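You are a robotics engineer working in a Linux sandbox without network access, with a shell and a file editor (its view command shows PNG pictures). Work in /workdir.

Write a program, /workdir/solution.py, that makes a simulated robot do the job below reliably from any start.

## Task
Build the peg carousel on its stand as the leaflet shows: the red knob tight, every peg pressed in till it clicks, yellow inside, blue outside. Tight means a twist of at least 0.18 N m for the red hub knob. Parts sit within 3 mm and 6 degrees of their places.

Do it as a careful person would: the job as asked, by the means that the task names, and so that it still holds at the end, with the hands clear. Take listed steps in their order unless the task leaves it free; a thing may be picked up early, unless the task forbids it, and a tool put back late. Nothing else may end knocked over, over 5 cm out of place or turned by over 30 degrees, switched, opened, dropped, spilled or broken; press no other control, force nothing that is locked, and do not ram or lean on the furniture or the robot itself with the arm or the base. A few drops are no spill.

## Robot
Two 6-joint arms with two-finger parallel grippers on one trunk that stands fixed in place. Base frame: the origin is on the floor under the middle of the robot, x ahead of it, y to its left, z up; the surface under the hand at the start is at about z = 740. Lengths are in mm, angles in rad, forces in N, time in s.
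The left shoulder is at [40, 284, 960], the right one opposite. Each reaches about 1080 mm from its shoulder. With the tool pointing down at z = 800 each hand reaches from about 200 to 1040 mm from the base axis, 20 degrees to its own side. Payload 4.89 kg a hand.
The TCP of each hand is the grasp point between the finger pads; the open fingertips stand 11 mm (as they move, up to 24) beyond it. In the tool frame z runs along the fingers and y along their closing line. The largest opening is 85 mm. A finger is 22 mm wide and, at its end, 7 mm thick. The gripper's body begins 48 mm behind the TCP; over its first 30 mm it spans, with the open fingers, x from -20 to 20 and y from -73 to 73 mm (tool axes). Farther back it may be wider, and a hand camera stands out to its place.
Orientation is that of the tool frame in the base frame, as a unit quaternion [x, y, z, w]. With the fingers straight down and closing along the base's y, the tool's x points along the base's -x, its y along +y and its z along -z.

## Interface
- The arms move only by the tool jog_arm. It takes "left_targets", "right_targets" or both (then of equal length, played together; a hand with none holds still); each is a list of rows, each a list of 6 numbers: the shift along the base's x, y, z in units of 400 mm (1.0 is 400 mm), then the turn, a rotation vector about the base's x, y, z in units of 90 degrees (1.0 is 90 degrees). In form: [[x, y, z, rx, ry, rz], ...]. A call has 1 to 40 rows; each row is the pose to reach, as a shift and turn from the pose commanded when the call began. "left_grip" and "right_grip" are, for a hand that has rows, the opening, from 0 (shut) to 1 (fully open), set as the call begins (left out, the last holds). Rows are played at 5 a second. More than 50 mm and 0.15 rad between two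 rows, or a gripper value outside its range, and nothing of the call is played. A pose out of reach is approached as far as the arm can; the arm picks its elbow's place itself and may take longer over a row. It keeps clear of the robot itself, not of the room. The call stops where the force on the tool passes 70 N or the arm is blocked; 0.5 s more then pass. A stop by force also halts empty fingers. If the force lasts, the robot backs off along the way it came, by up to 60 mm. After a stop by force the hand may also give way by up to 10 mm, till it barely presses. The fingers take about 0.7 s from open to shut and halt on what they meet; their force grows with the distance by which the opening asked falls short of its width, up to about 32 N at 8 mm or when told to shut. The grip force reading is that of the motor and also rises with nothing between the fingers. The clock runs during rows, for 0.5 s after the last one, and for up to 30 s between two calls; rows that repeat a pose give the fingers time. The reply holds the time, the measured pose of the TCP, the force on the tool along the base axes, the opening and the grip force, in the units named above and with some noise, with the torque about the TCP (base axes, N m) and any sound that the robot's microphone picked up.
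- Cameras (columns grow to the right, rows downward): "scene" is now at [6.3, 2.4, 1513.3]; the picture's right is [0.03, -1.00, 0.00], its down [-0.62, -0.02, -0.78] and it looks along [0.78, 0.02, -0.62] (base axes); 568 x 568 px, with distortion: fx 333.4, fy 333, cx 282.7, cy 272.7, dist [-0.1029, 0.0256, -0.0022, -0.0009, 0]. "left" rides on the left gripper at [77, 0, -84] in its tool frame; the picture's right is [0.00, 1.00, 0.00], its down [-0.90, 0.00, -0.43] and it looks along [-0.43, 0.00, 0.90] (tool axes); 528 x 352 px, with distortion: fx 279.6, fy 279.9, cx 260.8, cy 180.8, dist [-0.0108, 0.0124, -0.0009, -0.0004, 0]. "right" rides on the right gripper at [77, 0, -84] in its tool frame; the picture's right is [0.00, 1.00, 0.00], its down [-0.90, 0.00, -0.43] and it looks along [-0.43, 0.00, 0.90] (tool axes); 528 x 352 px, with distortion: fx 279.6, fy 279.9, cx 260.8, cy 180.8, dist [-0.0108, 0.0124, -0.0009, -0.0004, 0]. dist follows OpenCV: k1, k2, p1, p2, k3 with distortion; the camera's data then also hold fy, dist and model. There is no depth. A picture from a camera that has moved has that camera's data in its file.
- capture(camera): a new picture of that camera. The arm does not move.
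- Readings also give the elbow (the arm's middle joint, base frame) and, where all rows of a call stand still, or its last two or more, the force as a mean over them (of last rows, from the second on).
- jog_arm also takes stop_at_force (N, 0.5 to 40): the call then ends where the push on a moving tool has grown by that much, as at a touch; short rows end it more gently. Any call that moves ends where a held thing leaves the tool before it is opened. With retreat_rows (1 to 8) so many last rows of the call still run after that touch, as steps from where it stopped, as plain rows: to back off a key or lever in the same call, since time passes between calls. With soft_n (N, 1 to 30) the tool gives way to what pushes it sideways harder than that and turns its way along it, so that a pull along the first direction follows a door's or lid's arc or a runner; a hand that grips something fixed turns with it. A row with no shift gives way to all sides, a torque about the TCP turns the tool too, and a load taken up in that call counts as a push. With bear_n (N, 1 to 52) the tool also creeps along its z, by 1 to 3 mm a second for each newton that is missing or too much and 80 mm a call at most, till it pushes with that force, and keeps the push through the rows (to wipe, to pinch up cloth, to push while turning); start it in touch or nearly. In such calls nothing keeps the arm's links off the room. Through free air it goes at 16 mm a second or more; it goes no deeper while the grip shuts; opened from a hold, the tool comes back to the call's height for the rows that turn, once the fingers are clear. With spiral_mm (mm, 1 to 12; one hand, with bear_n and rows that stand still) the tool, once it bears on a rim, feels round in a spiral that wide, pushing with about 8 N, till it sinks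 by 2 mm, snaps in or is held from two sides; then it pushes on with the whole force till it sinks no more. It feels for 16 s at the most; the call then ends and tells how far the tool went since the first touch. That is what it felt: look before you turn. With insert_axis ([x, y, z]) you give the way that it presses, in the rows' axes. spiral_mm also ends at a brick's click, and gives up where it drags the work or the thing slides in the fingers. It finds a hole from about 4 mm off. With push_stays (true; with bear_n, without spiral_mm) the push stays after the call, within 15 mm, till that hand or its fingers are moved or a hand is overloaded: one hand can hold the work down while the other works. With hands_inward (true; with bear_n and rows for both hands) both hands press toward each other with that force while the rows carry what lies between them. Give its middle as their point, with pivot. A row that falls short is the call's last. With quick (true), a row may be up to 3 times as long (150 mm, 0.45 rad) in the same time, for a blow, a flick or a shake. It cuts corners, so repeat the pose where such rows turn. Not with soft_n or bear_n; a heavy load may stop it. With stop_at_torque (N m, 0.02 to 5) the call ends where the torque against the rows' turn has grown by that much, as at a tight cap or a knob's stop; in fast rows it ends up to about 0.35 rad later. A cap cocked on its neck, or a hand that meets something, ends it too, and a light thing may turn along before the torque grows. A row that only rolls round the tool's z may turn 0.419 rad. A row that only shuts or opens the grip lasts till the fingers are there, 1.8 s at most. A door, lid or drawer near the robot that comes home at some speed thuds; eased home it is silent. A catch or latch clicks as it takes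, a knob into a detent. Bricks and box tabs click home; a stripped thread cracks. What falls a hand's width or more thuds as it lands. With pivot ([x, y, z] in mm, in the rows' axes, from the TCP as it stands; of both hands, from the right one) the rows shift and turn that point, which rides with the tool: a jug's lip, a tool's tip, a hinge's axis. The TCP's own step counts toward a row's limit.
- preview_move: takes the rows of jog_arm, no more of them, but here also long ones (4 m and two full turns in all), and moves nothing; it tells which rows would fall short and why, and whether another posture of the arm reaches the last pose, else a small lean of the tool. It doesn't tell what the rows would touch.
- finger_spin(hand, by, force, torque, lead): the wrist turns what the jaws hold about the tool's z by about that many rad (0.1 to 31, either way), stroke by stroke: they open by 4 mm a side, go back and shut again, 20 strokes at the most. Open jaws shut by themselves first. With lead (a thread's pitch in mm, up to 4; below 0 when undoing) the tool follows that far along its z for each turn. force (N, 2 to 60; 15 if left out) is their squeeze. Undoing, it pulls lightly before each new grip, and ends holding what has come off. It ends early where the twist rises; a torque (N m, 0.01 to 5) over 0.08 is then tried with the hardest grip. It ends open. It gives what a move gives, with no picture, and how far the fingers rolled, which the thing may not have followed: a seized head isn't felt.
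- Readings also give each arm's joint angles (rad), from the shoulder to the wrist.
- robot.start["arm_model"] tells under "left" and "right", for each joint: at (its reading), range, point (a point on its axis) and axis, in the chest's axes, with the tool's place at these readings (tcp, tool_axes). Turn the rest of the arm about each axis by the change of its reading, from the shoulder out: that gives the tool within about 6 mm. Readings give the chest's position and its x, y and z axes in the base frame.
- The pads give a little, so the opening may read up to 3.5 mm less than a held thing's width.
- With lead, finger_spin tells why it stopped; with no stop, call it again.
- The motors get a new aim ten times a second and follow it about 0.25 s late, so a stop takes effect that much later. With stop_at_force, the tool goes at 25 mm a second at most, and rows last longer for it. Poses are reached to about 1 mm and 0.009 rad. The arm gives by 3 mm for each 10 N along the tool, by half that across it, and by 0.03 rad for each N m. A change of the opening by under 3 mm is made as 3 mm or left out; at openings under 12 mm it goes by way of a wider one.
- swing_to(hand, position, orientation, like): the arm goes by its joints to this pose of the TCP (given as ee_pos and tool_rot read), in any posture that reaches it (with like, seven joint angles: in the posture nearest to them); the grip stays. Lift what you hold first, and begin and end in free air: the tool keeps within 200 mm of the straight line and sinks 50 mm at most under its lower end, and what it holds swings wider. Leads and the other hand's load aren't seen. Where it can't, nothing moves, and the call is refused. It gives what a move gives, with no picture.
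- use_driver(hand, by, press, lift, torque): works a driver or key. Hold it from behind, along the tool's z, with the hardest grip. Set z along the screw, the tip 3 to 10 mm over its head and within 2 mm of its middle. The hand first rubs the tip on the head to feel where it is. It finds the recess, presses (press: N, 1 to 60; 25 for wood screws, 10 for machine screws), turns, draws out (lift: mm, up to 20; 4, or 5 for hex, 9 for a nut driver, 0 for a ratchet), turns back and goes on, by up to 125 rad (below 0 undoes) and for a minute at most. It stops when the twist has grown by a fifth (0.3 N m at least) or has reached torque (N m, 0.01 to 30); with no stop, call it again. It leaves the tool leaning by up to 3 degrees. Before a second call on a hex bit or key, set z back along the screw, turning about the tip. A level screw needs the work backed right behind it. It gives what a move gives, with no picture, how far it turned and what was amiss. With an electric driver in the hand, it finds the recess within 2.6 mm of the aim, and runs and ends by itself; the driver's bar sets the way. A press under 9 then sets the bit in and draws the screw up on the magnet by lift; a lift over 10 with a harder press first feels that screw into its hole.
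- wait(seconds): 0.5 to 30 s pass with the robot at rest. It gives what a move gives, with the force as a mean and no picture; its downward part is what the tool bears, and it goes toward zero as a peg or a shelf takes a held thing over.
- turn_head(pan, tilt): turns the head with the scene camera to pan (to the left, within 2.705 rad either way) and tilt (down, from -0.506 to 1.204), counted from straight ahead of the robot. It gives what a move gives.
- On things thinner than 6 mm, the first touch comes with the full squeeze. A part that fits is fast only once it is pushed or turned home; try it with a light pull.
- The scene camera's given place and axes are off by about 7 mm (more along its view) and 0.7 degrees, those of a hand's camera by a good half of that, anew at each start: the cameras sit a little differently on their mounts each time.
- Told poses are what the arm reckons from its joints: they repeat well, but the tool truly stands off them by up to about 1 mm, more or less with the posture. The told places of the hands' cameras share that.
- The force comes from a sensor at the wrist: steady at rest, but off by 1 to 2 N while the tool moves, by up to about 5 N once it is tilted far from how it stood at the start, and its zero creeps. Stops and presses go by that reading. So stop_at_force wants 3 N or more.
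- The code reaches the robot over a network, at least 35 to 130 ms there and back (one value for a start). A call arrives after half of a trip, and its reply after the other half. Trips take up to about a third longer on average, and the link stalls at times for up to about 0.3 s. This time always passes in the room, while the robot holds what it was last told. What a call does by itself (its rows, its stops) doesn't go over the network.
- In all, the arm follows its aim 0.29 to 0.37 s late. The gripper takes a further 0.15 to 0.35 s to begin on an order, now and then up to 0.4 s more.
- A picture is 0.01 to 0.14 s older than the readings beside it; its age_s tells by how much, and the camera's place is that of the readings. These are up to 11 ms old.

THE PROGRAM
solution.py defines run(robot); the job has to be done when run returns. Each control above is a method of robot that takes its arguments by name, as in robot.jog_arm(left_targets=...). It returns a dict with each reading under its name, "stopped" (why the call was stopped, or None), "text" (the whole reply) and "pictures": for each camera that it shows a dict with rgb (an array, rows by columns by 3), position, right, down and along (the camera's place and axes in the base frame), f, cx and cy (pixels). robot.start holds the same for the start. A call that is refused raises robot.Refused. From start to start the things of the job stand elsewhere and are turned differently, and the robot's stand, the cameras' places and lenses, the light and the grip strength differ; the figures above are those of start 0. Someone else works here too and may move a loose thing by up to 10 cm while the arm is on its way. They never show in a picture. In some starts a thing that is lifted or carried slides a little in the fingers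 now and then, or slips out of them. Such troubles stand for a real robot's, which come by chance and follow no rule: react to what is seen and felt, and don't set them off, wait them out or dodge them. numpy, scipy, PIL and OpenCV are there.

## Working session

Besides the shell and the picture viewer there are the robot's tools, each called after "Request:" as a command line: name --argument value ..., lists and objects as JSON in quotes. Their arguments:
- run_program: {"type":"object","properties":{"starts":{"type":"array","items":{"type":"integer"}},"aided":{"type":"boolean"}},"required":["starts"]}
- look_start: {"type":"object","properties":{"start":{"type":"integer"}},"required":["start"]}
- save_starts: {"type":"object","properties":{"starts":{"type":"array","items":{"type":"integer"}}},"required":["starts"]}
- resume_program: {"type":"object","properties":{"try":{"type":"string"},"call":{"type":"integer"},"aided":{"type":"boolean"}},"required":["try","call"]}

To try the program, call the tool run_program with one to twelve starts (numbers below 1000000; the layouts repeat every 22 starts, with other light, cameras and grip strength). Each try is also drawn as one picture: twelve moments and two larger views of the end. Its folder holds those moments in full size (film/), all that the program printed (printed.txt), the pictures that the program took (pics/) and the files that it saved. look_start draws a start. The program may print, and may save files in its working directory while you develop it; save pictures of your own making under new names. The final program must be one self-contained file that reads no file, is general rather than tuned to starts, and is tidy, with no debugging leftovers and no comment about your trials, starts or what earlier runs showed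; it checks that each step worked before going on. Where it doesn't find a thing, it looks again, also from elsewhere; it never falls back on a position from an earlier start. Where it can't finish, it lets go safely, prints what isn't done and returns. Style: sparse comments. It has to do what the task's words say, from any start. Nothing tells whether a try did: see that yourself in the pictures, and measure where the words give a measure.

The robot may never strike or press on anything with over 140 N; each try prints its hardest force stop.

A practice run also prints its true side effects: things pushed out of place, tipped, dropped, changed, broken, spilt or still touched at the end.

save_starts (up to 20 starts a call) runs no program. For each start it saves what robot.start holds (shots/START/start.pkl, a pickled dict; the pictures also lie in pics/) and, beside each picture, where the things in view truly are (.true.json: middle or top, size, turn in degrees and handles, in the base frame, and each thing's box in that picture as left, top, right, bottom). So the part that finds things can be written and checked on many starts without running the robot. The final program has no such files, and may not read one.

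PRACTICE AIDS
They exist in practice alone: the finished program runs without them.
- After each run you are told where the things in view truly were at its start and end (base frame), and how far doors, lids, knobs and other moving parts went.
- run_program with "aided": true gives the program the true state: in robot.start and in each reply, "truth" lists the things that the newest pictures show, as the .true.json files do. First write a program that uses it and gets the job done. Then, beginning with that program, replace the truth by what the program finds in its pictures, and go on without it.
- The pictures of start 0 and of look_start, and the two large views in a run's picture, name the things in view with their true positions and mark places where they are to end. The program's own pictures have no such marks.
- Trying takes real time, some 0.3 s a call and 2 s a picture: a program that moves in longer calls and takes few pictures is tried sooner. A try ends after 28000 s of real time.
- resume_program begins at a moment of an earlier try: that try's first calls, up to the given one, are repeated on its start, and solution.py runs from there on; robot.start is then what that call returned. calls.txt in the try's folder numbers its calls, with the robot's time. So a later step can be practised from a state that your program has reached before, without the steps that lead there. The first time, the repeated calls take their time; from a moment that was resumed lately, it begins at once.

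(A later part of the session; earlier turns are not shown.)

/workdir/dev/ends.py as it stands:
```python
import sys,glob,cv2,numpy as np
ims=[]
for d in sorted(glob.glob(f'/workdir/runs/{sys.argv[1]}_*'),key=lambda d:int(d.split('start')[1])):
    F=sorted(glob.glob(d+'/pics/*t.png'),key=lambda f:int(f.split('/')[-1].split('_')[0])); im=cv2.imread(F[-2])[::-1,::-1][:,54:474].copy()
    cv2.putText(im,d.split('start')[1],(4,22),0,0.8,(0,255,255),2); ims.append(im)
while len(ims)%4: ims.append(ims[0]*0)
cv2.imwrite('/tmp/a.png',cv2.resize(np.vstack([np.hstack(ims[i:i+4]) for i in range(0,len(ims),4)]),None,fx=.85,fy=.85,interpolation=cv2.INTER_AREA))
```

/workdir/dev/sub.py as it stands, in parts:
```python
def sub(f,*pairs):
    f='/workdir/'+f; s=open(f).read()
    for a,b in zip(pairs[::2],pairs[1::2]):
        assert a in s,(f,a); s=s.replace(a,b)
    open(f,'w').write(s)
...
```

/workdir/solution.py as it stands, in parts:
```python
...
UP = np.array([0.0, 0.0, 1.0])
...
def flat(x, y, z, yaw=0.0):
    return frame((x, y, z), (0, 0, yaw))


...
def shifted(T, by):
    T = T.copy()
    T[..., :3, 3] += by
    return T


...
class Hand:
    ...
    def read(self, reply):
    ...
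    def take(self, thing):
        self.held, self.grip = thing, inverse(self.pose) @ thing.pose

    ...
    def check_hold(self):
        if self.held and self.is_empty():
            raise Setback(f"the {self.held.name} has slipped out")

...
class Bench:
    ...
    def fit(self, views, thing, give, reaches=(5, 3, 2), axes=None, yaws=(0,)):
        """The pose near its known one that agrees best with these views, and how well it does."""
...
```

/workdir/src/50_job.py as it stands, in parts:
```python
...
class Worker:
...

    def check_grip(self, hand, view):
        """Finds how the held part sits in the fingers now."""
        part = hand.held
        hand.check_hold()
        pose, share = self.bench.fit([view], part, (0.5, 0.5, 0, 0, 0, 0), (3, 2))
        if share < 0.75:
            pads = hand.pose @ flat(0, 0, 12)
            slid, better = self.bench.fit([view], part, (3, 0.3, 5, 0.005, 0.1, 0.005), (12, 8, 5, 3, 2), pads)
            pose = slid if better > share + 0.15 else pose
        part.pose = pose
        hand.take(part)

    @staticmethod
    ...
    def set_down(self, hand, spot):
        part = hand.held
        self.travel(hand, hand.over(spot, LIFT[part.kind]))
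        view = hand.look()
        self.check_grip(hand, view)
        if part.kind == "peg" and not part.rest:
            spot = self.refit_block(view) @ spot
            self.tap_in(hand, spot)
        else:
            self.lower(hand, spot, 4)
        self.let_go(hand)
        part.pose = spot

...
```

```bash
cd /workdir && cat > /tmp/e.py <<'EOF'
exec(open('/workdir/dev/sub.py').read())
sub('src/50_job.py','''    def check_grip(self, hand, view):
        """Finds how the held part sits in the fingers now."""
        part = hand.held
        hand.check_hold()
        pose, share = self.bench.fit([view], part, (0.5, 0.5, 0, 0, 0, 0), (3, 2))
        if share < 0.75:
            pads = hand.pose @ flat(0, 0, 12)
            slid, better = self.bench.fit([view], part, (3, 0.3, 5, 0.005, 0.1, 0.005), (12, 8, 5, 3, 2), pads)
            pose = slid if better > share + 0.15 else pose
        part.pose = pose
        hand.take(part)
''','''    def check_grip(self, hand, view, hanging=False):
        """Finds how the held part sits in the fingers now. One that has hung straight down can only have sunk."""
        part = hand.held
        hand.check_hold()
        pose, share = self.bench.fit([view], part, (0.5, 0.5, 0, 0, 0, 0), (3, 2))
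        fits = [(pose, share + 0.15)]
        if share < 0.75 and hanging:
            for drop in (0, 10):
                part.pose = shifted(pose, -drop * UP)
                sunk, agreement = self.bench.fit([view], part, (0.5, 0.5, 5, 0, 0, 0), (8, 5, 3, 2))
                fits.append((sunk, agreement - 0.012 * drop))
        elif share < 0.75:
            pads = hand.pose @ flat(0, 0, 12)
            fits.append(self.bench.fit([view], part, (3, 0.3, 5, 0.005, 0.1, 0.005), (12, 8, 5, 3, 2), pads))
        part.pose = max(fits, key=lambda fit: fit[1])[0]
        hand.take(part)
''')
sub('src/60_steps.py','''            self.check_grip(hand, view)
''','''            self.check_grip(hand, view, hanging=kind == "peg")
''')
EOF
python3 /tmp/e.py && dev/mk.sh && python3 dev/unused.py; awk 'length>120' solution.py; diff /tmp/solution_clean_v6.py solution.py
```

```text
1938 solution.py
unused def run
291a292,296
>     @property
>     def alikes(self):
>         """Its pose, and those that come to the same for a round part that lies upside down."""
>         return turned_round(self.pose, {("knob", 2): 8, ("disc", 1): 16}.get((self.kind, self.rest), 1))
> 
787c792
<         return self.opening < 5
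---
>         return self.opening < 2
1028a1034,1036
> # The upturned disc is pinched by its rim with one finger below, which levers it in line with the fingers.
> AT_RIM = tool_pose((-46, 0, 7.5), 0, 52 * DEG) @ flat(-9, 0, -fingertip(18))
> LEVERED = inverse(RESTS["disc"][1]) @ AT_RIM @ frame((-2, 0, 62), (0, np.pi / 2, 0))
1030a1039
>            ("disc", 1): flat(16, 0, 40) @ AT_RIM @ flat(0, 0, 0, np.pi) @ inverse(AT_RIM) @ RESTS["disc"][1],
1034a1044,1047
> def opening_for(part):
>     return 18.0 if part.kind == "disc" and part.rest else OPEN[part.kind]
> 
> 
1046a1060,1061
>     if kind == "disc" and rest:
>         return inverse(RESTS[kind][rest]) @ turned_round(AT_RIM @ flat(0, 0, 0, np.pi / 2), 2), np.zeros(2)
1088c1103
<         self.balls, self.checked = gripper_balls(OPEN[kind]), set()
---
>         self.balls, self.checked = gripper_balls(opening_for(part)), set()
1235c1250
<         for alike in turned_round(part.pose, 8 if (part.kind, part.rest) == ("knob", 2) else 1):
---
>         for alike in part.alikes:
1249c1264
<         in_the_way = next((g for g in groups if Reach(self, part, [part.pose], without=g).least() < np.inf), [])
---
>         in_the_way = next((g for g in groups if Reach(self, part, part.alikes, without=g).least() < np.inf), [])
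1303c1318
<             cost = Reach(self, part, [part.pose]).least()
---
>             cost = Reach(self, part, part.alikes).least()
1342a1358,1362
> def leeway(part):
>     """How far a resting part may be off its known pose."""
>     return 4, 4, 0, 0, 0, 0.05 if part.kind == "arm" or part.rest else 0
> 
> 
1497,1498c1517,1518
<     def pick(self, way):
<         """Closes the fingers on a part, after a last look at it."""
---
>     def approach(self, way):
>         """Puts the open fingers round a part, after a last look at it."""
1501,1502c1521
<         self.travel(hand, backed(part.pose @ grasp, part.kind), OPEN[part.kind])
<         give = (4, 4, 0, 0, 0, 0.05 if part.kind == "arm" or part.rest else 0)
---
>         self.travel(hand, backed(part.pose @ grasp, part.kind), opening_for(part))
1505c1524
<             pose, share = self.bench.fit([view], part, give, (9, 5, 3, 2), frame(part.middle))
---
>             pose, share = self.bench.fit([view], part, leeway(part), (9, 5, 3, 2), frame(part.middle))
1513a1533,1536
> 
>     def pick(self, way):
>         hand, part = way.hand, way.part
>         self.approach(way)
1519c1542
<         pose, share = self.bench.fit([hand.look()], part, give, axes=frame(part.middle))
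---
>         pose, share = self.bench.fit([hand.look()], part, leeway(part), axes=frame(part.middle))
1522a1546,1556
>     def pick_by_rim(self, way):
>         hand, disc = way.hand, way.part
>         self.approach(way)
>         at_rim = hand.aim
>         hand.line(shifted(at_rim, 11 * unit(at_rim[:3, 2] * (1, 1, 0))), stop_at_force=6)
>         hand.set_opening(0)
>         hand.line(shifted(at_rim, 45 * UP), stop_at_force=20)
>         disc.pose = hand.pose @ inverse(way.grasp) @ LEVERED
>         hand.take(disc)
>         hand.check_hold()
> 
1529,1530c1563,1564
<     def check_grip(self, hand, view):
<         """Finds how the held part sits in the fingers now."""
---
>     def check_grip(self, hand, view, hanging=False):
>         """Finds how the held part sits in the fingers now. One that has hung straight down can only have sunk."""
1534c1568,1574
<         if share < 0.75:
---
>         fits = [(pose, share + 0.15)]
>         if share < 0.75 and hanging:
>             for drop in (0, 10):
>                 part.pose = shifted(pose, -drop * UP)
>                 sunk, agreement = self.bench.fit([view], part, (0.5, 0.5, 5, 0, 0, 0), (8, 5, 3, 2))
>                 fits.append((sunk, agreement - 0.012 * drop))
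>         elif share < 0.75:
1536,1538c1576,1577
<             slid, better = self.bench.fit([view], part, (3, 0.3, 5, 0.005, 0.1, 0.005), (12, 8, 5, 3, 2), pads)
<             pose = slid if better > share + 0.15 else pose
<         part.pose = pose
---
>             fits.append(self.bench.fit([view], part, (3, 0.3, 5, 0.005, 0.1, 0.005), (12, 8, 5, 3, 2), pads))
>         part.pose = max(fits, key=lambda fit: fit[1])[0]
1594,1595c1633,1638
<             fallen = way.part.rest
<             self.pick(way)
---
>             fallen, goal = way.part.rest, way.goal
>             if fallen and way.part.kind == "disc":
>                 self.pick_by_rim(way)
>                 goal = goal @ LEVERED
>             else:
>                 self.pick(way)
1597c1640
<             self.set_down(way.hand, way.goal)
---
>             self.set_down(way.hand, goal)
1735c1778
<             self.check_grip(hand, view)
---
>             self.check_grip(hand, view, hanging=kind == "peg")
```

```bash
cd /workdir && cp solution.py /tmp/solution_clean_v7.py && cp -r src /tmp/src_v7 && python3 -c "print([(s,s%22) for s in range(4400,4412)])"
```

```text
[(4400, 0), (4401, 1), (4402, 2), (4403, 3), (4404, 4), (4405, 5), (4406, 6), (4407, 7), (4408, 8), (4409, 9), (4410, 10), (4411, 11)]
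```

Request:
run_program --starts '[4400,4401,4402,4403,4404,4405,4406,4407,4408,4409,4410,4411]'

```text
start 4400: the program ran to its end; ended at 1024 s after 519 calls; force stops 0; side effects: none; picture: runs/041_start4400/film.png
truly, at the start (base frame, mm): carousel arm middle [642.0, 235.0, 748.0], turned -109.0 degrees; carousel arm middle [736.0, 263.0, 748.0], turned -76.0 degrees; carousel arm middle [813.0, 344.0, 748.0], turned -92.0 degrees; carousel arm middle [861.0, 313.0, 748.0], turned -86.0 degrees; carousel arm middle [898.0, 328.0, 748.0], turned -89.0 degrees; carousel arm middle [945.0, 283.0, 748.0], turned -84.0 degrees; locking disc middle [1083.0, -162.0, 748.0], turned -100.0 degrees; red hub knob middle [973.0, -271.0, 749.0], turned -81.0 degrees; yellow swivel peg middle [677.0, -250.0, 784.0], turned -78.0 degrees; yellow swivel peg middle [768.0, -391.0, 784.0], turned -78.0 degrees; yellow swivel peg middle [805.0, -276.0, 784.0], turned -78.0 degrees; yellow swivel peg middle [698.0, -352.0, 784.0], turned -78.0 degrees; yellow swivel peg middle [736.0, -238.0, 784.0], turned -78.0 degrees; yellow swivel peg middle [826.0, -378.0, 784.0], turned -78.0 degrees; blue swivel peg middle [746.0, -289.0, 784.0], turned -78.0 degrees; blue swivel peg middle [688.0, -301.0, 784.0], turned -78.0 degrees
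truly, at the end (base frame, mm): carousel arm middle [909.0, -11.0, 837.0], turned -28.0 degrees; carousel arm middle [825.0, 126.0, 837.0], turned 92.0 degrees; carousel arm middle [745.0, 77.0, 837.0], turned 152.0 degrees; carousel arm middle [829.0, -60.0, 837.0], turned -89.0 degrees; carousel arm middle [907.0, 81.0, 837.0], turned 32.0 degrees; carousel arm middle [749.0, -16.0, 837.0], turned -148.0 degrees; locking disc middle [827.0, 33.0, 853.0], turned -93.0 degrees; red hub knob middle [827.0, 33.0, 870.0], turned -94.0 degrees; yellow swivel peg middle [744.0, 78.0, 873.0], turned -29.0 degrees; yellow swivel peg middle [829.0, -62.0, 873.0], turned 91.0 degrees; yellow swivel peg middle [910.0, -12.0, 873.0], turned -29.0 degrees; yellow swivel peg middle [747.0, -17.0, 873.0], turned 32.0 degrees; yellow swivel peg middle [825.0, 128.0, 873.0], turned -89.0 degrees; yellow swivel peg middle [908.0, 82.0, 873.0], turned 31.0 degrees; blue swivel peg middle [823.0, 188.0, 873.0], turned -89.0 degrees; blue swivel peg middle [830.0, -122.0, 873.0], turned 92.0 degrees
The carousel is built.

start 4401: the program ran to its end; ended at 1200 s after 605 calls; force stops 0; side effects: none; picture: runs/041_start4401/film.png
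truly, at the start (base frame, mm): carousel arm middle [734.0, 76.0, 748.0], turned -85.0 degrees; carousel arm middle [820.0, 138.0, 748.0], turned -103.0 degrees; carousel arm middle [849.0, 116.0, 748.0], turned -102.0 degrees; carousel arm middle [890.0, 99.0, 748.0], turned -102.0 degrees; carousel arm middle [1023.0, 35.0, 748.0], turned -115.0 degrees; carousel arm middle [962.0, 112.0, 748.0], turned -97.0 degrees; locking disc middle [975.0, -470.0, 748.0], turned -79.0 degrees; red hub knob middle [818.0, -499.0, 749.0], turned -85.0 degrees; yellow swivel peg middle [583.0, -440.0, 784.0], turned -78.0 degrees; yellow swivel peg middle [674.0, -580.0, 784.0], turned -78.0 degrees; yellow swivel peg middle [711.0, -466.0, 784.0], turned -78.0 degrees; yellow swivel peg middle [604.0, -542.0, 784.0], turned -78.0 degrees; yellow swivel peg middle [641.0, -428.0, 784.0], turned -78.0 degrees; yellow swivel peg middle [733.0, -568.0, 784.0], turned -78.0 degrees; blue swivel peg middle [652.0, -479.0, 784.0], turned -78.0 degrees; blue swivel peg middle [593.0, -491.0, 784.0], turned -78.0 degrees
truly, at the end (base frame, mm): carousel arm middle [884.0, -157.0, 837.0], turned 19.0 degrees; carousel arm middle [708.0, -214.0, 837.0], turned -163.0 degrees; carousel arm middle [727.0, -124.0, 837.0], turned 139.0 degrees; carousel arm middle [776.0, -277.0, 837.0], turned -102.0 degrees; carousel arm middle [815.0, -95.0, 837.0], turned 78.0 degrees; locking disc middle [795.0, -187.0, 853.0], turned -61.0 degrees; red hub knob middle [796.0, -186.0, 870.0], turned -84.0 degrees; yellow swivel peg middle [866.0, -251.0, 873.0], turned -44.0 degrees; yellow swivel peg middle [725.0, -123.0, 873.0], turned -42.0 degrees; yellow swivel peg middle [816.0, -93.0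, 873.0], turned 78.0 degrees; yellow swivel peg middle [706.0, -215.0, 873.0], turned 18.0 degrees; yellow swivel peg middle [776.0, -279.0, 873.0], turned 78.0 degrees; yellow swivel peg middle [886.0, -157.0, 873.0], turned 17.0 degrees; blue swivel peg middle [943.0, -138.0, 873.0], turned 18.0 degrees; blue swivel peg middle [828.0, -35.0, 873.0], turned 78.0 degrees; blue swivel peg middle [910.0, -291.0, 873.0], turned -43.0 degrees
Setback: the white arm has slipped out.
Setback: the white arm is not where it was.
The carousel is built.

start 4402: the program ran to its end; ended at 1035 s after 527 calls; force stops 0; side effects: none; picture: runs/041_start4402/film.png
truly, at the start (base frame, mm): carousel arm middle [592.0, 419.0, 748.0], turned -79.0 degrees; carousel arm middle [673.0, 410.0, 748.0], turned -62.0 degrees; carousel arm middle [733.0, 463.0, 748.0], turned -82.0 degrees; carousel arm middle [769.0, 477.0, 748.0], turned -81.0 degrees; carousel arm middle [837.0, 399.0, 748.0], turned -73.0 degrees; carousel arm middle [871.0, 461.0, 748.0], turned -80.0 degrees; locking disc middle [1024.0, -47.0, 748.0], turned -54.0 degrees; red hub knob middle [1051.0, -196.0, 749.0], turned -109.0 degrees; yellow swivel peg middle [724.0, -84.0, 784.0], turned -88.0 degrees; yellow swivel peg middle [789.0, -238.0, 784.0], turned -88.0 degrees; yellow swivel peg middle [846.0, -132.0, 784.0], turned -88.0 degrees; yellow swivel peg middle [727.0, -188.0, 784.0], turned -88.0 degrees; yellow swivel peg middle [784.0, -82.0, 784.0], turned -88.0 degrees; yellow swivel peg middle [849.0, -236.0, 784.0], turned -88.0 degrees; blue swivel peg middle [786.0, -134.0, 784.0], turned -88.0 degrees; blue swivel peg middle [726.0, -136.0, 784.0], turned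 -88.0 degrees
truly, at the end (base frame, mm): carousel arm middle [824.0, 47.0, 837.0], turned -79.0 degrees; carousel arm middle [894.0, 107.0, 837.0], turned -19.0 degrees; carousel arm middle [736.0, 79.0, 837.0], turned -140.0 degrees; carousel arm middle [791.0, 230.0, 837.0], turned 100.0 degrees; carousel arm middle [878.0, 198.0, 837.0], turned 40.0 degrees; carousel arm middle [719.0, 170.0, 837.0], turned 161.0 degrees; locking disc middle [807.0, 138.0, 853.0], turned -48.0 degrees; red hub knob middle [807.0, 138.0, 870.0], turned -107.0 degrees; yellow swivel peg middle [734.0, 78.0, 873.0], turned -140.0 degrees; yellow swivel peg middle [896.0, 106.0, 873.0], turned -20.0 degrees; yellow swivel peg middle [824.0, 45.0, 873.0], turned -80.0 degrees; yellow swivel peg middle [880.0, 200.0, 873.0], turned 40.0 degrees; yellow swivel peg middle [717.0, 171.0, 873.0], turned -20.0 degrees; yellow swivel peg middle [790.0, 232.0, 873.0], turned 100.0 degrees; blue swivel peg middle [779.0, 291.0, 873.0], turned -80.0 degrees; blue swivel peg middle [661.0, 191.0, 873.0], turned -20.0 degrees
The carousel is built.

start 4403: the program ran to its end; ended at 992 s after 545 calls; force stops 0; side effects: none; picture: runs/041_start4403/film.png
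truly, at the start (base frame, mm): carousel arm middle [675.0, 180.0, 748.0], turned -128.0 degrees; carousel arm middle [776.0, 236.0, 748.0], turned -100.0 degrees; carousel arm middle [830.0, 253.0, 748.0], turned -90.0 degrees; carousel arm middle [874.0, 259.0, 748.0], turned -94.0 degrees; carousel arm middle [920.0, 307.0, 748.0], turned -96.0 degrees; carousel arm middle [1041.0, 225.0, 748.0], turned -102.0 degrees; locking disc middle [970.0, -241.0, 748.0], turned -107.0 degrees; red hub knob middle [1000.0, -347.0, 749.0], turned -115.0 degrees; yellow swivel peg middle [645.0, -264.0, 784.0], turned -55.0 degrees; yellow swivel peg middle [784.0, -357.0, 784.0], turned -55.0 degrees; yellow swivel peg middle [774.0, -238.0, 784.0], turned -55.0 degrees; yellow swivel peg middle [705.0, -349.0, 784.0], turned -55.0 degrees; yellow swivel peg middle [695.0, -230.0, 784.0], turned -55.0 degrees; yellow swivel peg middle [833.0, -323.0, 784.0], turned -55.0 degrees; blue swivel peg middle [724.0, -272.0, 784.0], turned -55.0 degrees; blue swivel peg middle [675.0, -307.0, 784.0], turned -55.0 degrees
truly, at the end (base frame, mm): carousel arm middle [818.0, -119.0, 837.0], turned -93.0 degrees; carousel arm middle [745.0, 25.0, 837.0], turned 147.0 degrees; carousel arm middle [828.0, 66.0, 837.0], turned 87.0 degrees; carousel arm middle [740.0, -69.0, 837.0], turned -152.0 degrees; carousel arm middle [906.0, 16.0, 837.0], turned 27.0 degrees; carousel arm middle [900.0, -77.0, 837.0], turned -34.0 degrees; locking disc middle [824.0, -26.0, 853.0], turned -97.0 degrees; red hub knob middle [823.0, -26.0, 870.0], turned -97.0 degrees; yellow swivel peg middle [829.0, 68.0, 873.0], turned -93.0 degrees; yellow swivel peg middle [902.0, -78.0, 873.0], turned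 -34.0 degrees; yellow swivel peg middle [739.0, -70.0, 873.0], turned 27.0 degrees; yellow swivel peg middle [908.0, 17.0, 873.0], turned 27.0 degrees; yellow swivel peg middle [743.0, 26.0, 873.0], turned -33.0 degrees; yellow swivel peg middle [818.0, -121.0, 873.0], turned 86.0 degrees; blue swivel peg middle [693.0, 59.0, 873.0], turned -33.0 degrees; blue swivel peg middle [832.0, 128.0, 873.0], turned -93.0 degrees
Setback: the white arm is not where it was.
The carousel is built.

start 4404: the program ran to its end; ended at 1174 s after 603 calls; force stops 0; side effects: none; picture: runs/041_start4404/film.png
truly, at the start (base frame, mm): carousel arm middle [666.0, 363.0, 748.0], turned -60.0 degrees; carousel arm middle [738.0, 396.0, 748.0], turned -90.0 degrees; carousel arm middle [790.0, 421.0, 748.0], turned -85.0 degrees; carousel arm middle [835.0, 415.0, 748.0], turned -79.0 degrees; carousel arm middle [878.0, 406.0, 748.0], turned -83.0 degrees; carousel arm middle [916.0, 397.0, 748.0], turned -83.0 degrees; locking disc middle [983.0, -151.0, 748.0], turned -87.0 degrees; red hub knob middle [1074.0, -173.0, 749.0], turned -104.0 degrees; yellow swivel peg middle [706.0, -215.0, 784.0], turned -65.0 degrees; yellow swivel peg middle [827.0, -330.0, 784.0], turned -65.0 degrees; yellow swivel peg middle [837.0, -210.0, 784.0], turned -65.0 degrees; yellow swivel peg middle [751.0, -309.0, 784.0], turned -65.0 degrees; yellow swivel peg middle [760.0, -189.0, 784.0], turned -65.0 degrees; yellow swivel peg middle [881.0, -304.0, 784.0], turned -65.0 degrees; blue swivel peg middle [783.0, -236.0, 784.0], turned -65.0 degrees; blue swivel peg middle [728.0, -262.0, 784.0], turned -65.0 degrees
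truly, at the end (base frame, mm): carousel arm middle [913.0, 147.0, 837.0], turned 37.0 degrees; carousel arm middle [753.0, 130.0, 837.0], turned 157.0 degrees; carousel arm middle [763.0, 38.0, 837.0], turned -143.0 degrees; carousel arm middle [848.0, 0.0, 837.0], turned -84.0 degrees; carousel arm middle [828.0, 185.0, 837.0], turned 96.0 degrees; carousel arm middle [923.0, 55.0, 837.0], turned -24.0 degrees; locking disc middle [838.0, 92.0, 853.0], turned -64.0 degrees; red hub knob middle [838.0, 93.0, 870.0], turned -137.0 degrees; yellow swivel peg middle [828.0, 187.0, 873.0], turned -83.0 degrees; yellow swivel peg middle [751.0, 131.0, 873.0], turned -24.0 degrees; yellow swivel peg middle [761.0, 37.0, 873.0], turned -144.0 degrees; yellow swivel peg middle [849.0, -2.0, 873.0], turned 97.0 degrees; yellow swivel peg middle [915.0, 149.0, 873.0], turned 36.0 degrees; yellow swivel peg middle [925.0, 54.0, 873.0], turned -24.0 degrees; blue swivel peg middle [821.0, 247.0, 873.0], turned -83.0 degrees; blue swivel peg middle [855.0, -62.0, 873.0], turned 97.0 degrees
Setback: the white arm is not where it was.
Setback: the yellow peg has slipped out.
The carousel is built.

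start 4405: the program ran to its end; ended at 1087 s after 558 calls; force stops 0; side effects: none; picture: runs/041_start4405/film.png
truly, at the start (base frame, mm): carousel arm middle [594.0, 396.0, 748.0], turned -68.0 degrees; carousel arm middle [661.0, 415.0, 748.0], turned -58.0 degrees; carousel arm middle [719.0, 464.0, 748.0], turned -84.0 degrees; carousel arm middle [778.0, 469.0, 748.0], turned -79.0 degrees; carousel arm middle [924.0, 466.0, 748.0], turned -56.0 degrees; carousel arm middle [822.0, 533.0, 748.0], turned -60.0 degrees; locking disc middle [997.0, 14.0, 748.0], turned -75.0 degrees; red hub knob middle [1061.0, -83.0, 749.0], turned -69.0 degrees; yellow swivel peg middle [802.0, -71.0, 784.0], turned -102.0 degrees; yellow swivel peg middle [829.0, -236.0, 784.0], turned -102.0 degrees; yellow swivel peg middle [909.0, -146.0, 784.0], turned -102.0 degrees; yellow swivel peg middle [781.0, -172.0, 784.0], turned -102.0 degrees; yellow swivel peg middle [861.0, -83.0, 784.0], turned -102.0 degrees; yellow swivel peg middle [888.0, -248.0, 784.0], turned -102.0 degrees; blue swivel peg middle [850.0, -134.0, 784.0], turned -102.0 degrees; blue swivel peg middle [792.0, -122.0, 784.0], turned -102.0 degrees
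truly, at the end (base frame, mm): carousel arm middle [784.0, 273.0, 837.0], turned 103.0 degrees; carousel arm middle [873.0, 246.0, 837.0], turned 44.0 degrees; carousel arm middle [716.0, 208.0, 837.0], turned 164.0 degrees; carousel arm middle [737.0, 118.0, 837.0], turned -137.0 degrees; carousel arm middle [894.0, 154.0, 837.0], turned -17.0 degrees; carousel arm middle [827.0, 91.0, 837.0], turned -76.0 degrees; locking disc middle [806.0, 182.0, 853.0], turned -66.0 degrees; red hub knob middle [805.0, 182.0, 870.0], turned 121.0 degrees; yellow swivel peg middle [736.0, 117.0, 873.0], turned -137.0 degrees; yellow swivel peg middle [828.0, 89.0, 873.0], turned -76.0 degrees; yellow swivel peg middle [784.0, 275.0, 873.0], turned 103.0 degrees; yellow swivel peg middle [896.0, 154.0, 873.0], turned -17.0 degrees; yellow swivel peg middle [874.0, 247.0, 873.0], turned 43.0 degrees; yellow swivel peg middle [714.0, 209.0, 873.0], turned 163.0 degrees; blue swivel peg middle [657.0, 226.0, 873.0], turned 163.0 degrees; blue swivel peg middle [917.0, 289.0, 873.0], turned 44.0 degrees
Setback: the white arm is not where it was.
The carousel is built.

start 4406: the program ran to its end; ended at 1411 s after 664 calls; force stops 0; side effects: none; picture: runs/041_start4406/film.png
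truly, at the start (base frame, mm): carousel arm middle [650.0, 196.0, 748.0], turned -76.0 degrees; carousel arm middle [750.0, 266.0, 748.0], turned -93.0 degrees; carousel arm middle [805.0, 290.0, 748.0], turned -88.0 degrees; carousel arm middle [852.0, 320.0, 748.0], turned -87.0 degrees; carousel arm middle [986.0, 289.0, 748.0], turned -83.0 degrees; carousel arm middle [898.0, 272.0, 748.0], turned -87.0 degrees; locking disc middle [1035.0, -210.0, 748.0], turned -117.0 degrees; red hub knob middle [1047.0, -341.0, 749.0], turned -105.0 degrees; yellow swivel peg middle [665.0, -251.0, 784.0], turned -80.0 degrees; yellow swivel peg middle [752.0, -394.0, 784.0], turned -80.0 degrees; yellow swivel peg middle [792.0, -281.0, 784.0], turned -80.0 degrees; yellow swivel peg middle [683.0, -353.0, 784.0], turned -80.0 degrees; yellow swivel peg middle [724.0, -240.0, 784.0], turned -80.0 degrees; yellow swivel peg middle [811.0, -383.0, 784.0], turned -80.0 degrees; blue swivel peg middle [733.0, -291.0, 784.0], turned -80.0 degrees; blue swivel peg middle [674.0, -302.0, 784.0], turned -80.0 degrees
truly, at the end (base frame, mm): carousel arm middle [820.0, 103.0, 837.0], turned 92.0 degrees; carousel arm middle [741.0, 54.0, 837.0], turned 152.0 degrees; carousel arm middle [902.0, 59.0, 837.0], turned 33.0 degrees; carousel arm middle [826.0, -83.0, 837.0], turned -88.0 degrees; carousel arm middle [905.0, -34.0, 837.0], turned -28.0 degrees; carousel arm middle [744.0, -39.0, 837.0], turned -147.0 degrees; locking disc middle [823.0, 10.0, 853.0], turned -119.0 degrees; red hub knob middle [823.0, 10.0, 870.0], turned -161.0 degrees; yellow swivel peg middle [820.0, 105.0, 873.0], turned -89.0 degrees; yellow swivel peg middle [742.0, -40.0, 873.0], turned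 31.0 degrees; yellow swivel peg middle [740.0, 55.0, 873.0], turned -29.0 degrees; yellow swivel peg middle [826.0, -85.0, 873.0], turned 92.0 degrees; yellow swivel peg middle [903.0, 60.0, 873.0], turned 32.0 degrees; yellow swivel peg middle [906.0, -34.0, 873.0], turned -28.0 degrees; blue swivel peg middle [818.0, 165.0, 873.0], turned -88.0 degrees; blue swivel peg middle [828.0, -145.0, 873.0], turned 92.0 degrees
Setback: the blue peg has slipped out.
The carousel is built.

start 4407: the program ran to its end; ended at 1060 s after 548 calls; force stops 0; side effects: none; picture: runs/041_start4407/film.png
truly, at the start (base frame, mm): carousel arm middle [706.0, 321.0, 748.0], turned -77.0 degrees; carousel arm middle [757.0, 344.0, 748.0], turned -85.0 degrees; carousel arm middle [800.0, 295.0, 748.0], turned -89.0 degrees; carousel arm middle [848.0, 395.0, 748.0], turned -84.0 degrees; carousel arm middle [1004.0, 261.0, 748.0], turned -81.0 degrees; carousel arm middle [921.0, 412.0, 748.0], turned -77.0 degrees; locking disc middle [994.0, -163.0, 748.0], turned -76.0 degrees; red hub knob middle [955.0, -318.0, 749.0], turned -88.0 degrees; yellow swivel peg middle [688.0, -181.0, 784.0], turned -59.0 degrees; yellow swivel peg middle [820.0, -283.0, 784.0], turned -59.0 degrees; yellow swivel peg middle [817.0, -163.0, 784.0], turned -59.0 degrees; yellow swivel peg middle [742.0, -270.0, 784.0], turned -59.0 degrees; yellow swivel peg middle [739.0, -150.0, 784.0], turned -59.0 degrees; yellow swivel peg middle [872.0, -251.0, 784.0], turned -59.0 degrees; blue swivel peg middle [766.0, -194.0, 784.0], turned -59.0 degrees; blue swivel peg middle [715.0, -225.0, 784.0], turned -59.0 degrees
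truly, at the end (base frame, mm): carousel arm middle [825.0, 154.0, 837.0], turned 93.0 degrees; carousel arm middle [908.0, 111.0, 837.0], turned 33.0 degrees; carousel arm middle [836.0, -32.0, 837.0], turned -86.0 degrees; carousel arm middle [747.0, 102.0, 837.0], turned 154.0 degrees; carousel arm middle [914.0, 19.0, 837.0], turned -26.0 degrees; carousel arm middle [753.0, 9.0, 837.0], turned -146.0 degrees; locking disc middle [831.0, 61.0, 853.0], turned -73.0 degrees; red hub knob middle [831.0, 60.0, 870.0], turned -62.0 degrees; yellow swivel peg middle [825.0, 156.0, 873.0], turned -87.0 degrees; yellow swivel peg middle [837.0, -34.0, 873.0], turned 93.0 degrees; yellow swivel peg middle [751.0, 8.0, 873.0], turned 33.0 degrees; yellow swivel peg middle [910.0, 112.0, 873.0], turned 33.0 degrees; yellow swivel peg middle [746.0, 103.0, 873.0], turned -27.0 degrees; yellow swivel peg middle [915.0, 18.0, 873.0], turned -27.0 degrees; blue swivel peg middle [702.0, -26.0, 873.0], turned 34.0 degrees; blue swivel peg middle [822.0, 216.0, 873.0], turned -86.0 degrees
Setback: the white arm is not where it was.
The carousel is built.

start 4408: the program ran to its end; ended at 1026 s after 568 calls; force stops 0; side effects: none; picture: runs/041_start4408/film.png
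truly, at the start (base frame, mm): carousel arm middle [461.0, 513.0, 748.0], turned -56.0 degrees; carousel arm middle [484.0, 641.0, 748.0], turned -27.0 degrees; carousel arm middle [542.0, 695.0, 748.0], turned -57.0 degrees; carousel arm middle [569.0, 730.0, 748.0], turned -57.0 degrees; carousel arm middle [715.0, 732.0, 748.0], turned -55.0 degrees; carousel arm middle [671.0, 698.0, 748.0], turned -44.0 degrees; locking disc middle [924.0, 390.0, 748.0], turned -30.0 degrees; red hub knob middle [965.0, 266.0, 749.0], turned -37.0 degrees; yellow swivel peg middle [770.0, 180.0, 784.0], turned -52.0 degrees; yellow swivel peg middle [914.0, 95.0, 784.0], turned -52.0 degrees; yellow swivel peg middle [896.0, 213.0, 784.0], turned -52.0 degrees; yellow swivel peg middle [834.0, 98.0, 784.0], turned -52.0 degrees; yellow swivel peg middle [961.0, 132.0, 784.0], turned -52.0 degrees; blue swivel peg middle [849.0, 176.0, 784.0], turned -52.0 degrees; blue swivel peg middle [802.0, 139.0, 784.0], turned -52.0 degrees; blue swivel peg middle [929.0, 173.0, 784.0], turned -52.0 degrees
truly, at the end (base frame, mm): carousel arm middle [762.0, 380.0, 837.0], turned -57.0 degrees; carousel arm middle [804.0, 463.0, 837.0], turned 4.0 degrees; carousel arm middle [618.0, 452.0, 837.0], turned -176.0 degrees; carousel arm middle [669.0, 375.0, 837.0], turned -116.0 degrees; carousel arm middle [660.0, 535.0, 837.0], turned 124.0 degrees; carousel arm middle [753.0, 541.0, 837.0], turned 64.0 degrees; locking disc middle [711.0, 458.0, 853.0], turned -13.0 degrees; red hub knob middle [711.0, 458.0, 870.0], turned -39.0 degrees; yellow swivel peg middle [754.0, 543.0, 873.0], turned 63.0 degrees; yellow swivel peg middle [763.0, 378.0, 873.0], turned -56.0 degrees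; yellow swivel peg middle [669.0, 373.0, 873.0], turned 64.0 degrees; yellow swivel peg middle [616.0, 452.0, 873.0], turned 2.0 degrees; yellow swivel peg middle [806.0, 464.0, 873.0], turned 3.0 degrees; yellow swivel peg middle [659.0, 537.0, 873.0], turned -57.0 degrees; blue swivel peg middle [780.0, 597.0, 873.0], turned 63.0 degrees; blue swivel peg middle [625.0, 587.0, 873.0], turned -56.0 degrees
The carousel is built.

start 4409: the program ran to its end; ended at 1418 s after 724 calls; force stops 0; side effects: none; picture: runs/041_start4409/film.png
truly, at the start (base frame, mm): carousel arm middle [743.0, 102.0, 748.0], turned -123.0 degrees; carousel arm middle [826.0, 125.0, 748.0], turned -90.0 degrees; carousel arm middle [887.0, 110.0, 748.0], turned -104.0 degrees; carousel arm middle [924.0, 107.0, 748.0], turned -103.0 degrees; carousel arm middle [948.0, 37.0, 748.0], turned -104.0 degrees; carousel arm middle [1013.0, 59.0, 748.0], turned -112.0 degrees; locking disc middle [899.0, -418.0, 748.0], turned -120.0 degrees; red hub knob middle [839.0, -563.0, 749.0], turned -95.0 degrees; yellow swivel peg middle [605.0, -434.0, 784.0], turned -74.0 degrees; yellow swivel peg middle [705.0, -568.0, 784.0], turned -74.0 degrees; yellow swivel peg middle [735.0, -451.0, 784.0], turned -74.0 degrees; yellow swivel peg middle [634.0, -534.0, 784.0], turned -74.0 degrees; yellow swivel peg middle [663.0, -417.0, 784.0], turned -74.0 degrees; yellow swivel peg middle [763.0, -551.0, 784.0], turned -74.0 degrees; blue swivel peg middle [677.0, -467.0, 784.0], turned -74.0 degrees; blue swivel peg middle [620.0, -484.0, 784.0], turned -74.0 degrees
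truly, at the end (base frame, mm): carousel arm middle [916.0, -156.0, 837.0], turned 18.0 degrees; carousel arm middle [758.0, -122.0, 837.0], turned 139.0 degrees; carousel arm middle [738.0, -212.0, 837.0], turned -162.0 degrees; carousel arm middle [895.0, -247.0, 837.0], turned -43.0 degrees; carousel arm middle [807.0, -275.0, 837.0], turned -102.0 degrees; carousel arm middle [847.0, -93.0, 837.0], turned 78.0 degrees; locking disc middle [827.0, -184.0, 853.0], turned -105.0 degrees; red hub knob middle [827.0, -184.0, 870.0], turned -84.0 degrees; yellow swivel peg middle [918.0, -156.0, 873.0], turned 17.0 degrees; yellow swivel peg middle [847.0, -91.0, 873.0], turned 78.0 degrees; yellow swivel peg middle [736.0, -213.0, 873.0], turned 16.0 degrees; yellow swivel peg middle [896.0, -249.0, 873.0], turned -42.0 degrees; yellow swivel peg middle [807.0, -277.0, 873.0], turned 77.0 degrees; yellow swivel peg middle [756.0, -120.0, 873.0], turned -43.0 degrees; blue swivel peg middle [940.0, -290.0, 873.0], turned -42.0 degrees; blue swivel peg middle [975.0, -137.0, 873.0], turned 18.0 degrees
The carousel is built.

start 4410: the program ran to its end; ended at 1198 s after 606 calls; force stops 0; side effects: none; picture: runs/041_start4410/film.png
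truly, at the start (base frame, mm): carousel arm middle [715.0, 285.0, 748.0], turned -80.0 degrees; carousel arm middle [769.0, 300.0, 748.0], turned -86.0 degrees; carousel arm middle [804.0, 277.0, 748.0], turned -87.0 degrees; carousel arm middle [841.0, 386.0, 748.0], turned -80.0 degrees; carousel arm middle [900.0, 400.0, 748.0], turned -85.0 degrees; carousel arm middle [949.0, 321.0, 748.0], turned -88.0 degrees; locking disc middle [1078.0, -180.0, 748.0], turned -77.0 degrees; red hub knob middle [933.0, -258.0, 749.0], turned -75.0 degrees; yellow swivel peg middle [659.0, -154.0, 784.0], turned -77.0 degrees; yellow swivel peg middle [752.0, -293.0, 784.0], turned -77.0 degrees; yellow swivel peg middle [787.0, -178.0, 784.0], turned -77.0 degrees; yellow swivel peg middle [682.0, -255.0, 784.0], turned -77.0 degrees; yellow swivel peg middle [717.0, -141.0, 784.0], turned -77.0 degrees; yellow swivel peg middle [810.0, -279.0, 784.0], turned -77.0 degrees; blue swivel peg middle [729.0, -191.0, 784.0], turned -77.0 degrees; blue swivel peg middle [670.0, -205.0, 784.0], turned -77.0 degrees
truly, at the end (base frame, mm): carousel arm middle [844.0, 152.0, 837.0], turned 93.0 degrees; carousel arm middle [853.0, -33.0, 837.0], turned -87.0 degrees; carousel arm middle [770.0, 9.0, 837.0], turned -147.0 degrees; carousel arm middle [766.0, 102.0, 837.0], turned 153.0 degrees; carousel arm middle [931.0, 18.0, 837.0], turned -26.0 degrees; carousel arm middle [926.0, 111.0, 837.0], turned 34.0 degrees; locking disc middle [848.0, 60.0, 853.0], turned -75.0 degrees; red hub knob middle [848.0, 60.0, 870.0], turned -63.0 degrees; yellow swivel peg middle [844.0, 154.0, 873.0], turned -86.0 degrees; yellow swivel peg middle [853.0, -35.0, 873.0], turned 92.0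 degrees; yellow swivel peg middle [768.0, 8.0, 873.0], turned 32.0 degrees; yellow swivel peg middle [927.0, 112.0, 873.0], turned 33.0 degrees; yellow swivel peg middle [764.0, 103.0, 873.0], turned -28.0 degrees; yellow swivel peg middle [933.0, 17.0, 873.0], turned -28.0 degrees; blue swivel peg middle [841.0, 214.0, 873.0], turned -87.0 degrees; blue swivel peg middle [711.0, 130.0, 873.0], turned -27.0 degrees
The carousel is built.

start 4411: the program ran to its end; ended at 1055 s after 545 calls; force stops 0; side effects: none; picture: runs/041_start4411/film.png
truly, at the start (base frame, mm): carousel arm middle [671.0, 234.0, 748.0], turned -125.0 degrees; carousel arm middle [776.0, 277.0, 748.0], turned -86.0 degrees; carousel arm middle [814.0, 343.0, 748.0], turned -89.0 degrees; carousel arm middle [853.0, 276.0, 748.0], turned -91.0 degrees; carousel arm middle [900.0, 335.0, 748.0], turned -85.0 degrees; carousel arm middle [946.0, 301.0, 748.0], turned -93.0 degrees; locking disc middle [1035.0, -219.0, 748.0], turned -83.0 degrees; red hub knob middle [956.0, -344.0, 749.0], turned -112.0 degrees; yellow swivel peg middle [652.0, -215.0, 784.0], turned -68.0 degrees; yellow swivel peg middle [767.0, -336.0, 784.0], turned -68.0 degrees; yellow swivel peg middle [783.0, -217.0, 784.0], turned -68.0 degrees; yellow swivel peg middle [691.0, -311.0, 784.0], turned -68.0 degrees; yellow swivel peg middle [707.0, -192.0, 784.0], turned -68.0 degrees; yellow swivel peg middle [822.0, -313.0, 784.0], turned -68.0 degrees; blue swivel peg middle [727.0, -240.0, 784.0], turned -68.0 degrees; blue swivel peg middle [672.0, -263.0, 784.0], turned -68.0 degrees
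truly, at the end (base frame, mm): carousel arm middle [916.0, -5.0, 837.0], turned -28.0 degrees; carousel arm middle [831.0, 131.0, 837.0], turned 91.0 degrees; carousel arm middle [912.0, 88.0, 837.0], turned 32.0 degrees; carousel arm middle [837.0, -55.0, 837.0], turned -88.0 degrees; carousel arm middle [755.0, -11.0, 837.0], turned -148.0 degrees; carousel arm middle [752.0, 82.0, 837.0], turned 152.0 degrees; locking disc middle [834.0, 38.0, 853.0], turned -79.0 degrees; red hub knob middle [834.0, 38.0, 870.0], turned -114.0 degrees; yellow swivel peg middle [831.0, 133.0, 873.0], turned -88.0 degrees; yellow swivel peg middle [918.0, -6.0, 873.0], turned -28.0 degrees; yellow swivel peg middle [753.0, -13.0, 873.0], turned 32.0 degrees; yellow swivel peg middle [914.0, 89.0, 873.0], turned 32.0 degrees; yellow swivel peg middle [750.0, 83.0, 873.0], turned -27.0 degrees; yellow swivel peg middle [837.0, -57.0, 873.0], turned 93.0 degrees; blue swivel peg middle [964.0, 121.0, 873.0], turned 32.0 degrees; blue swivel peg middle [830.0, 193.0, 873.0], turned -88.0 degrees
The carousel is built.
```

```bash
cd /workdir && python3 dev/ends.py 041
```

```text
(no output)
```

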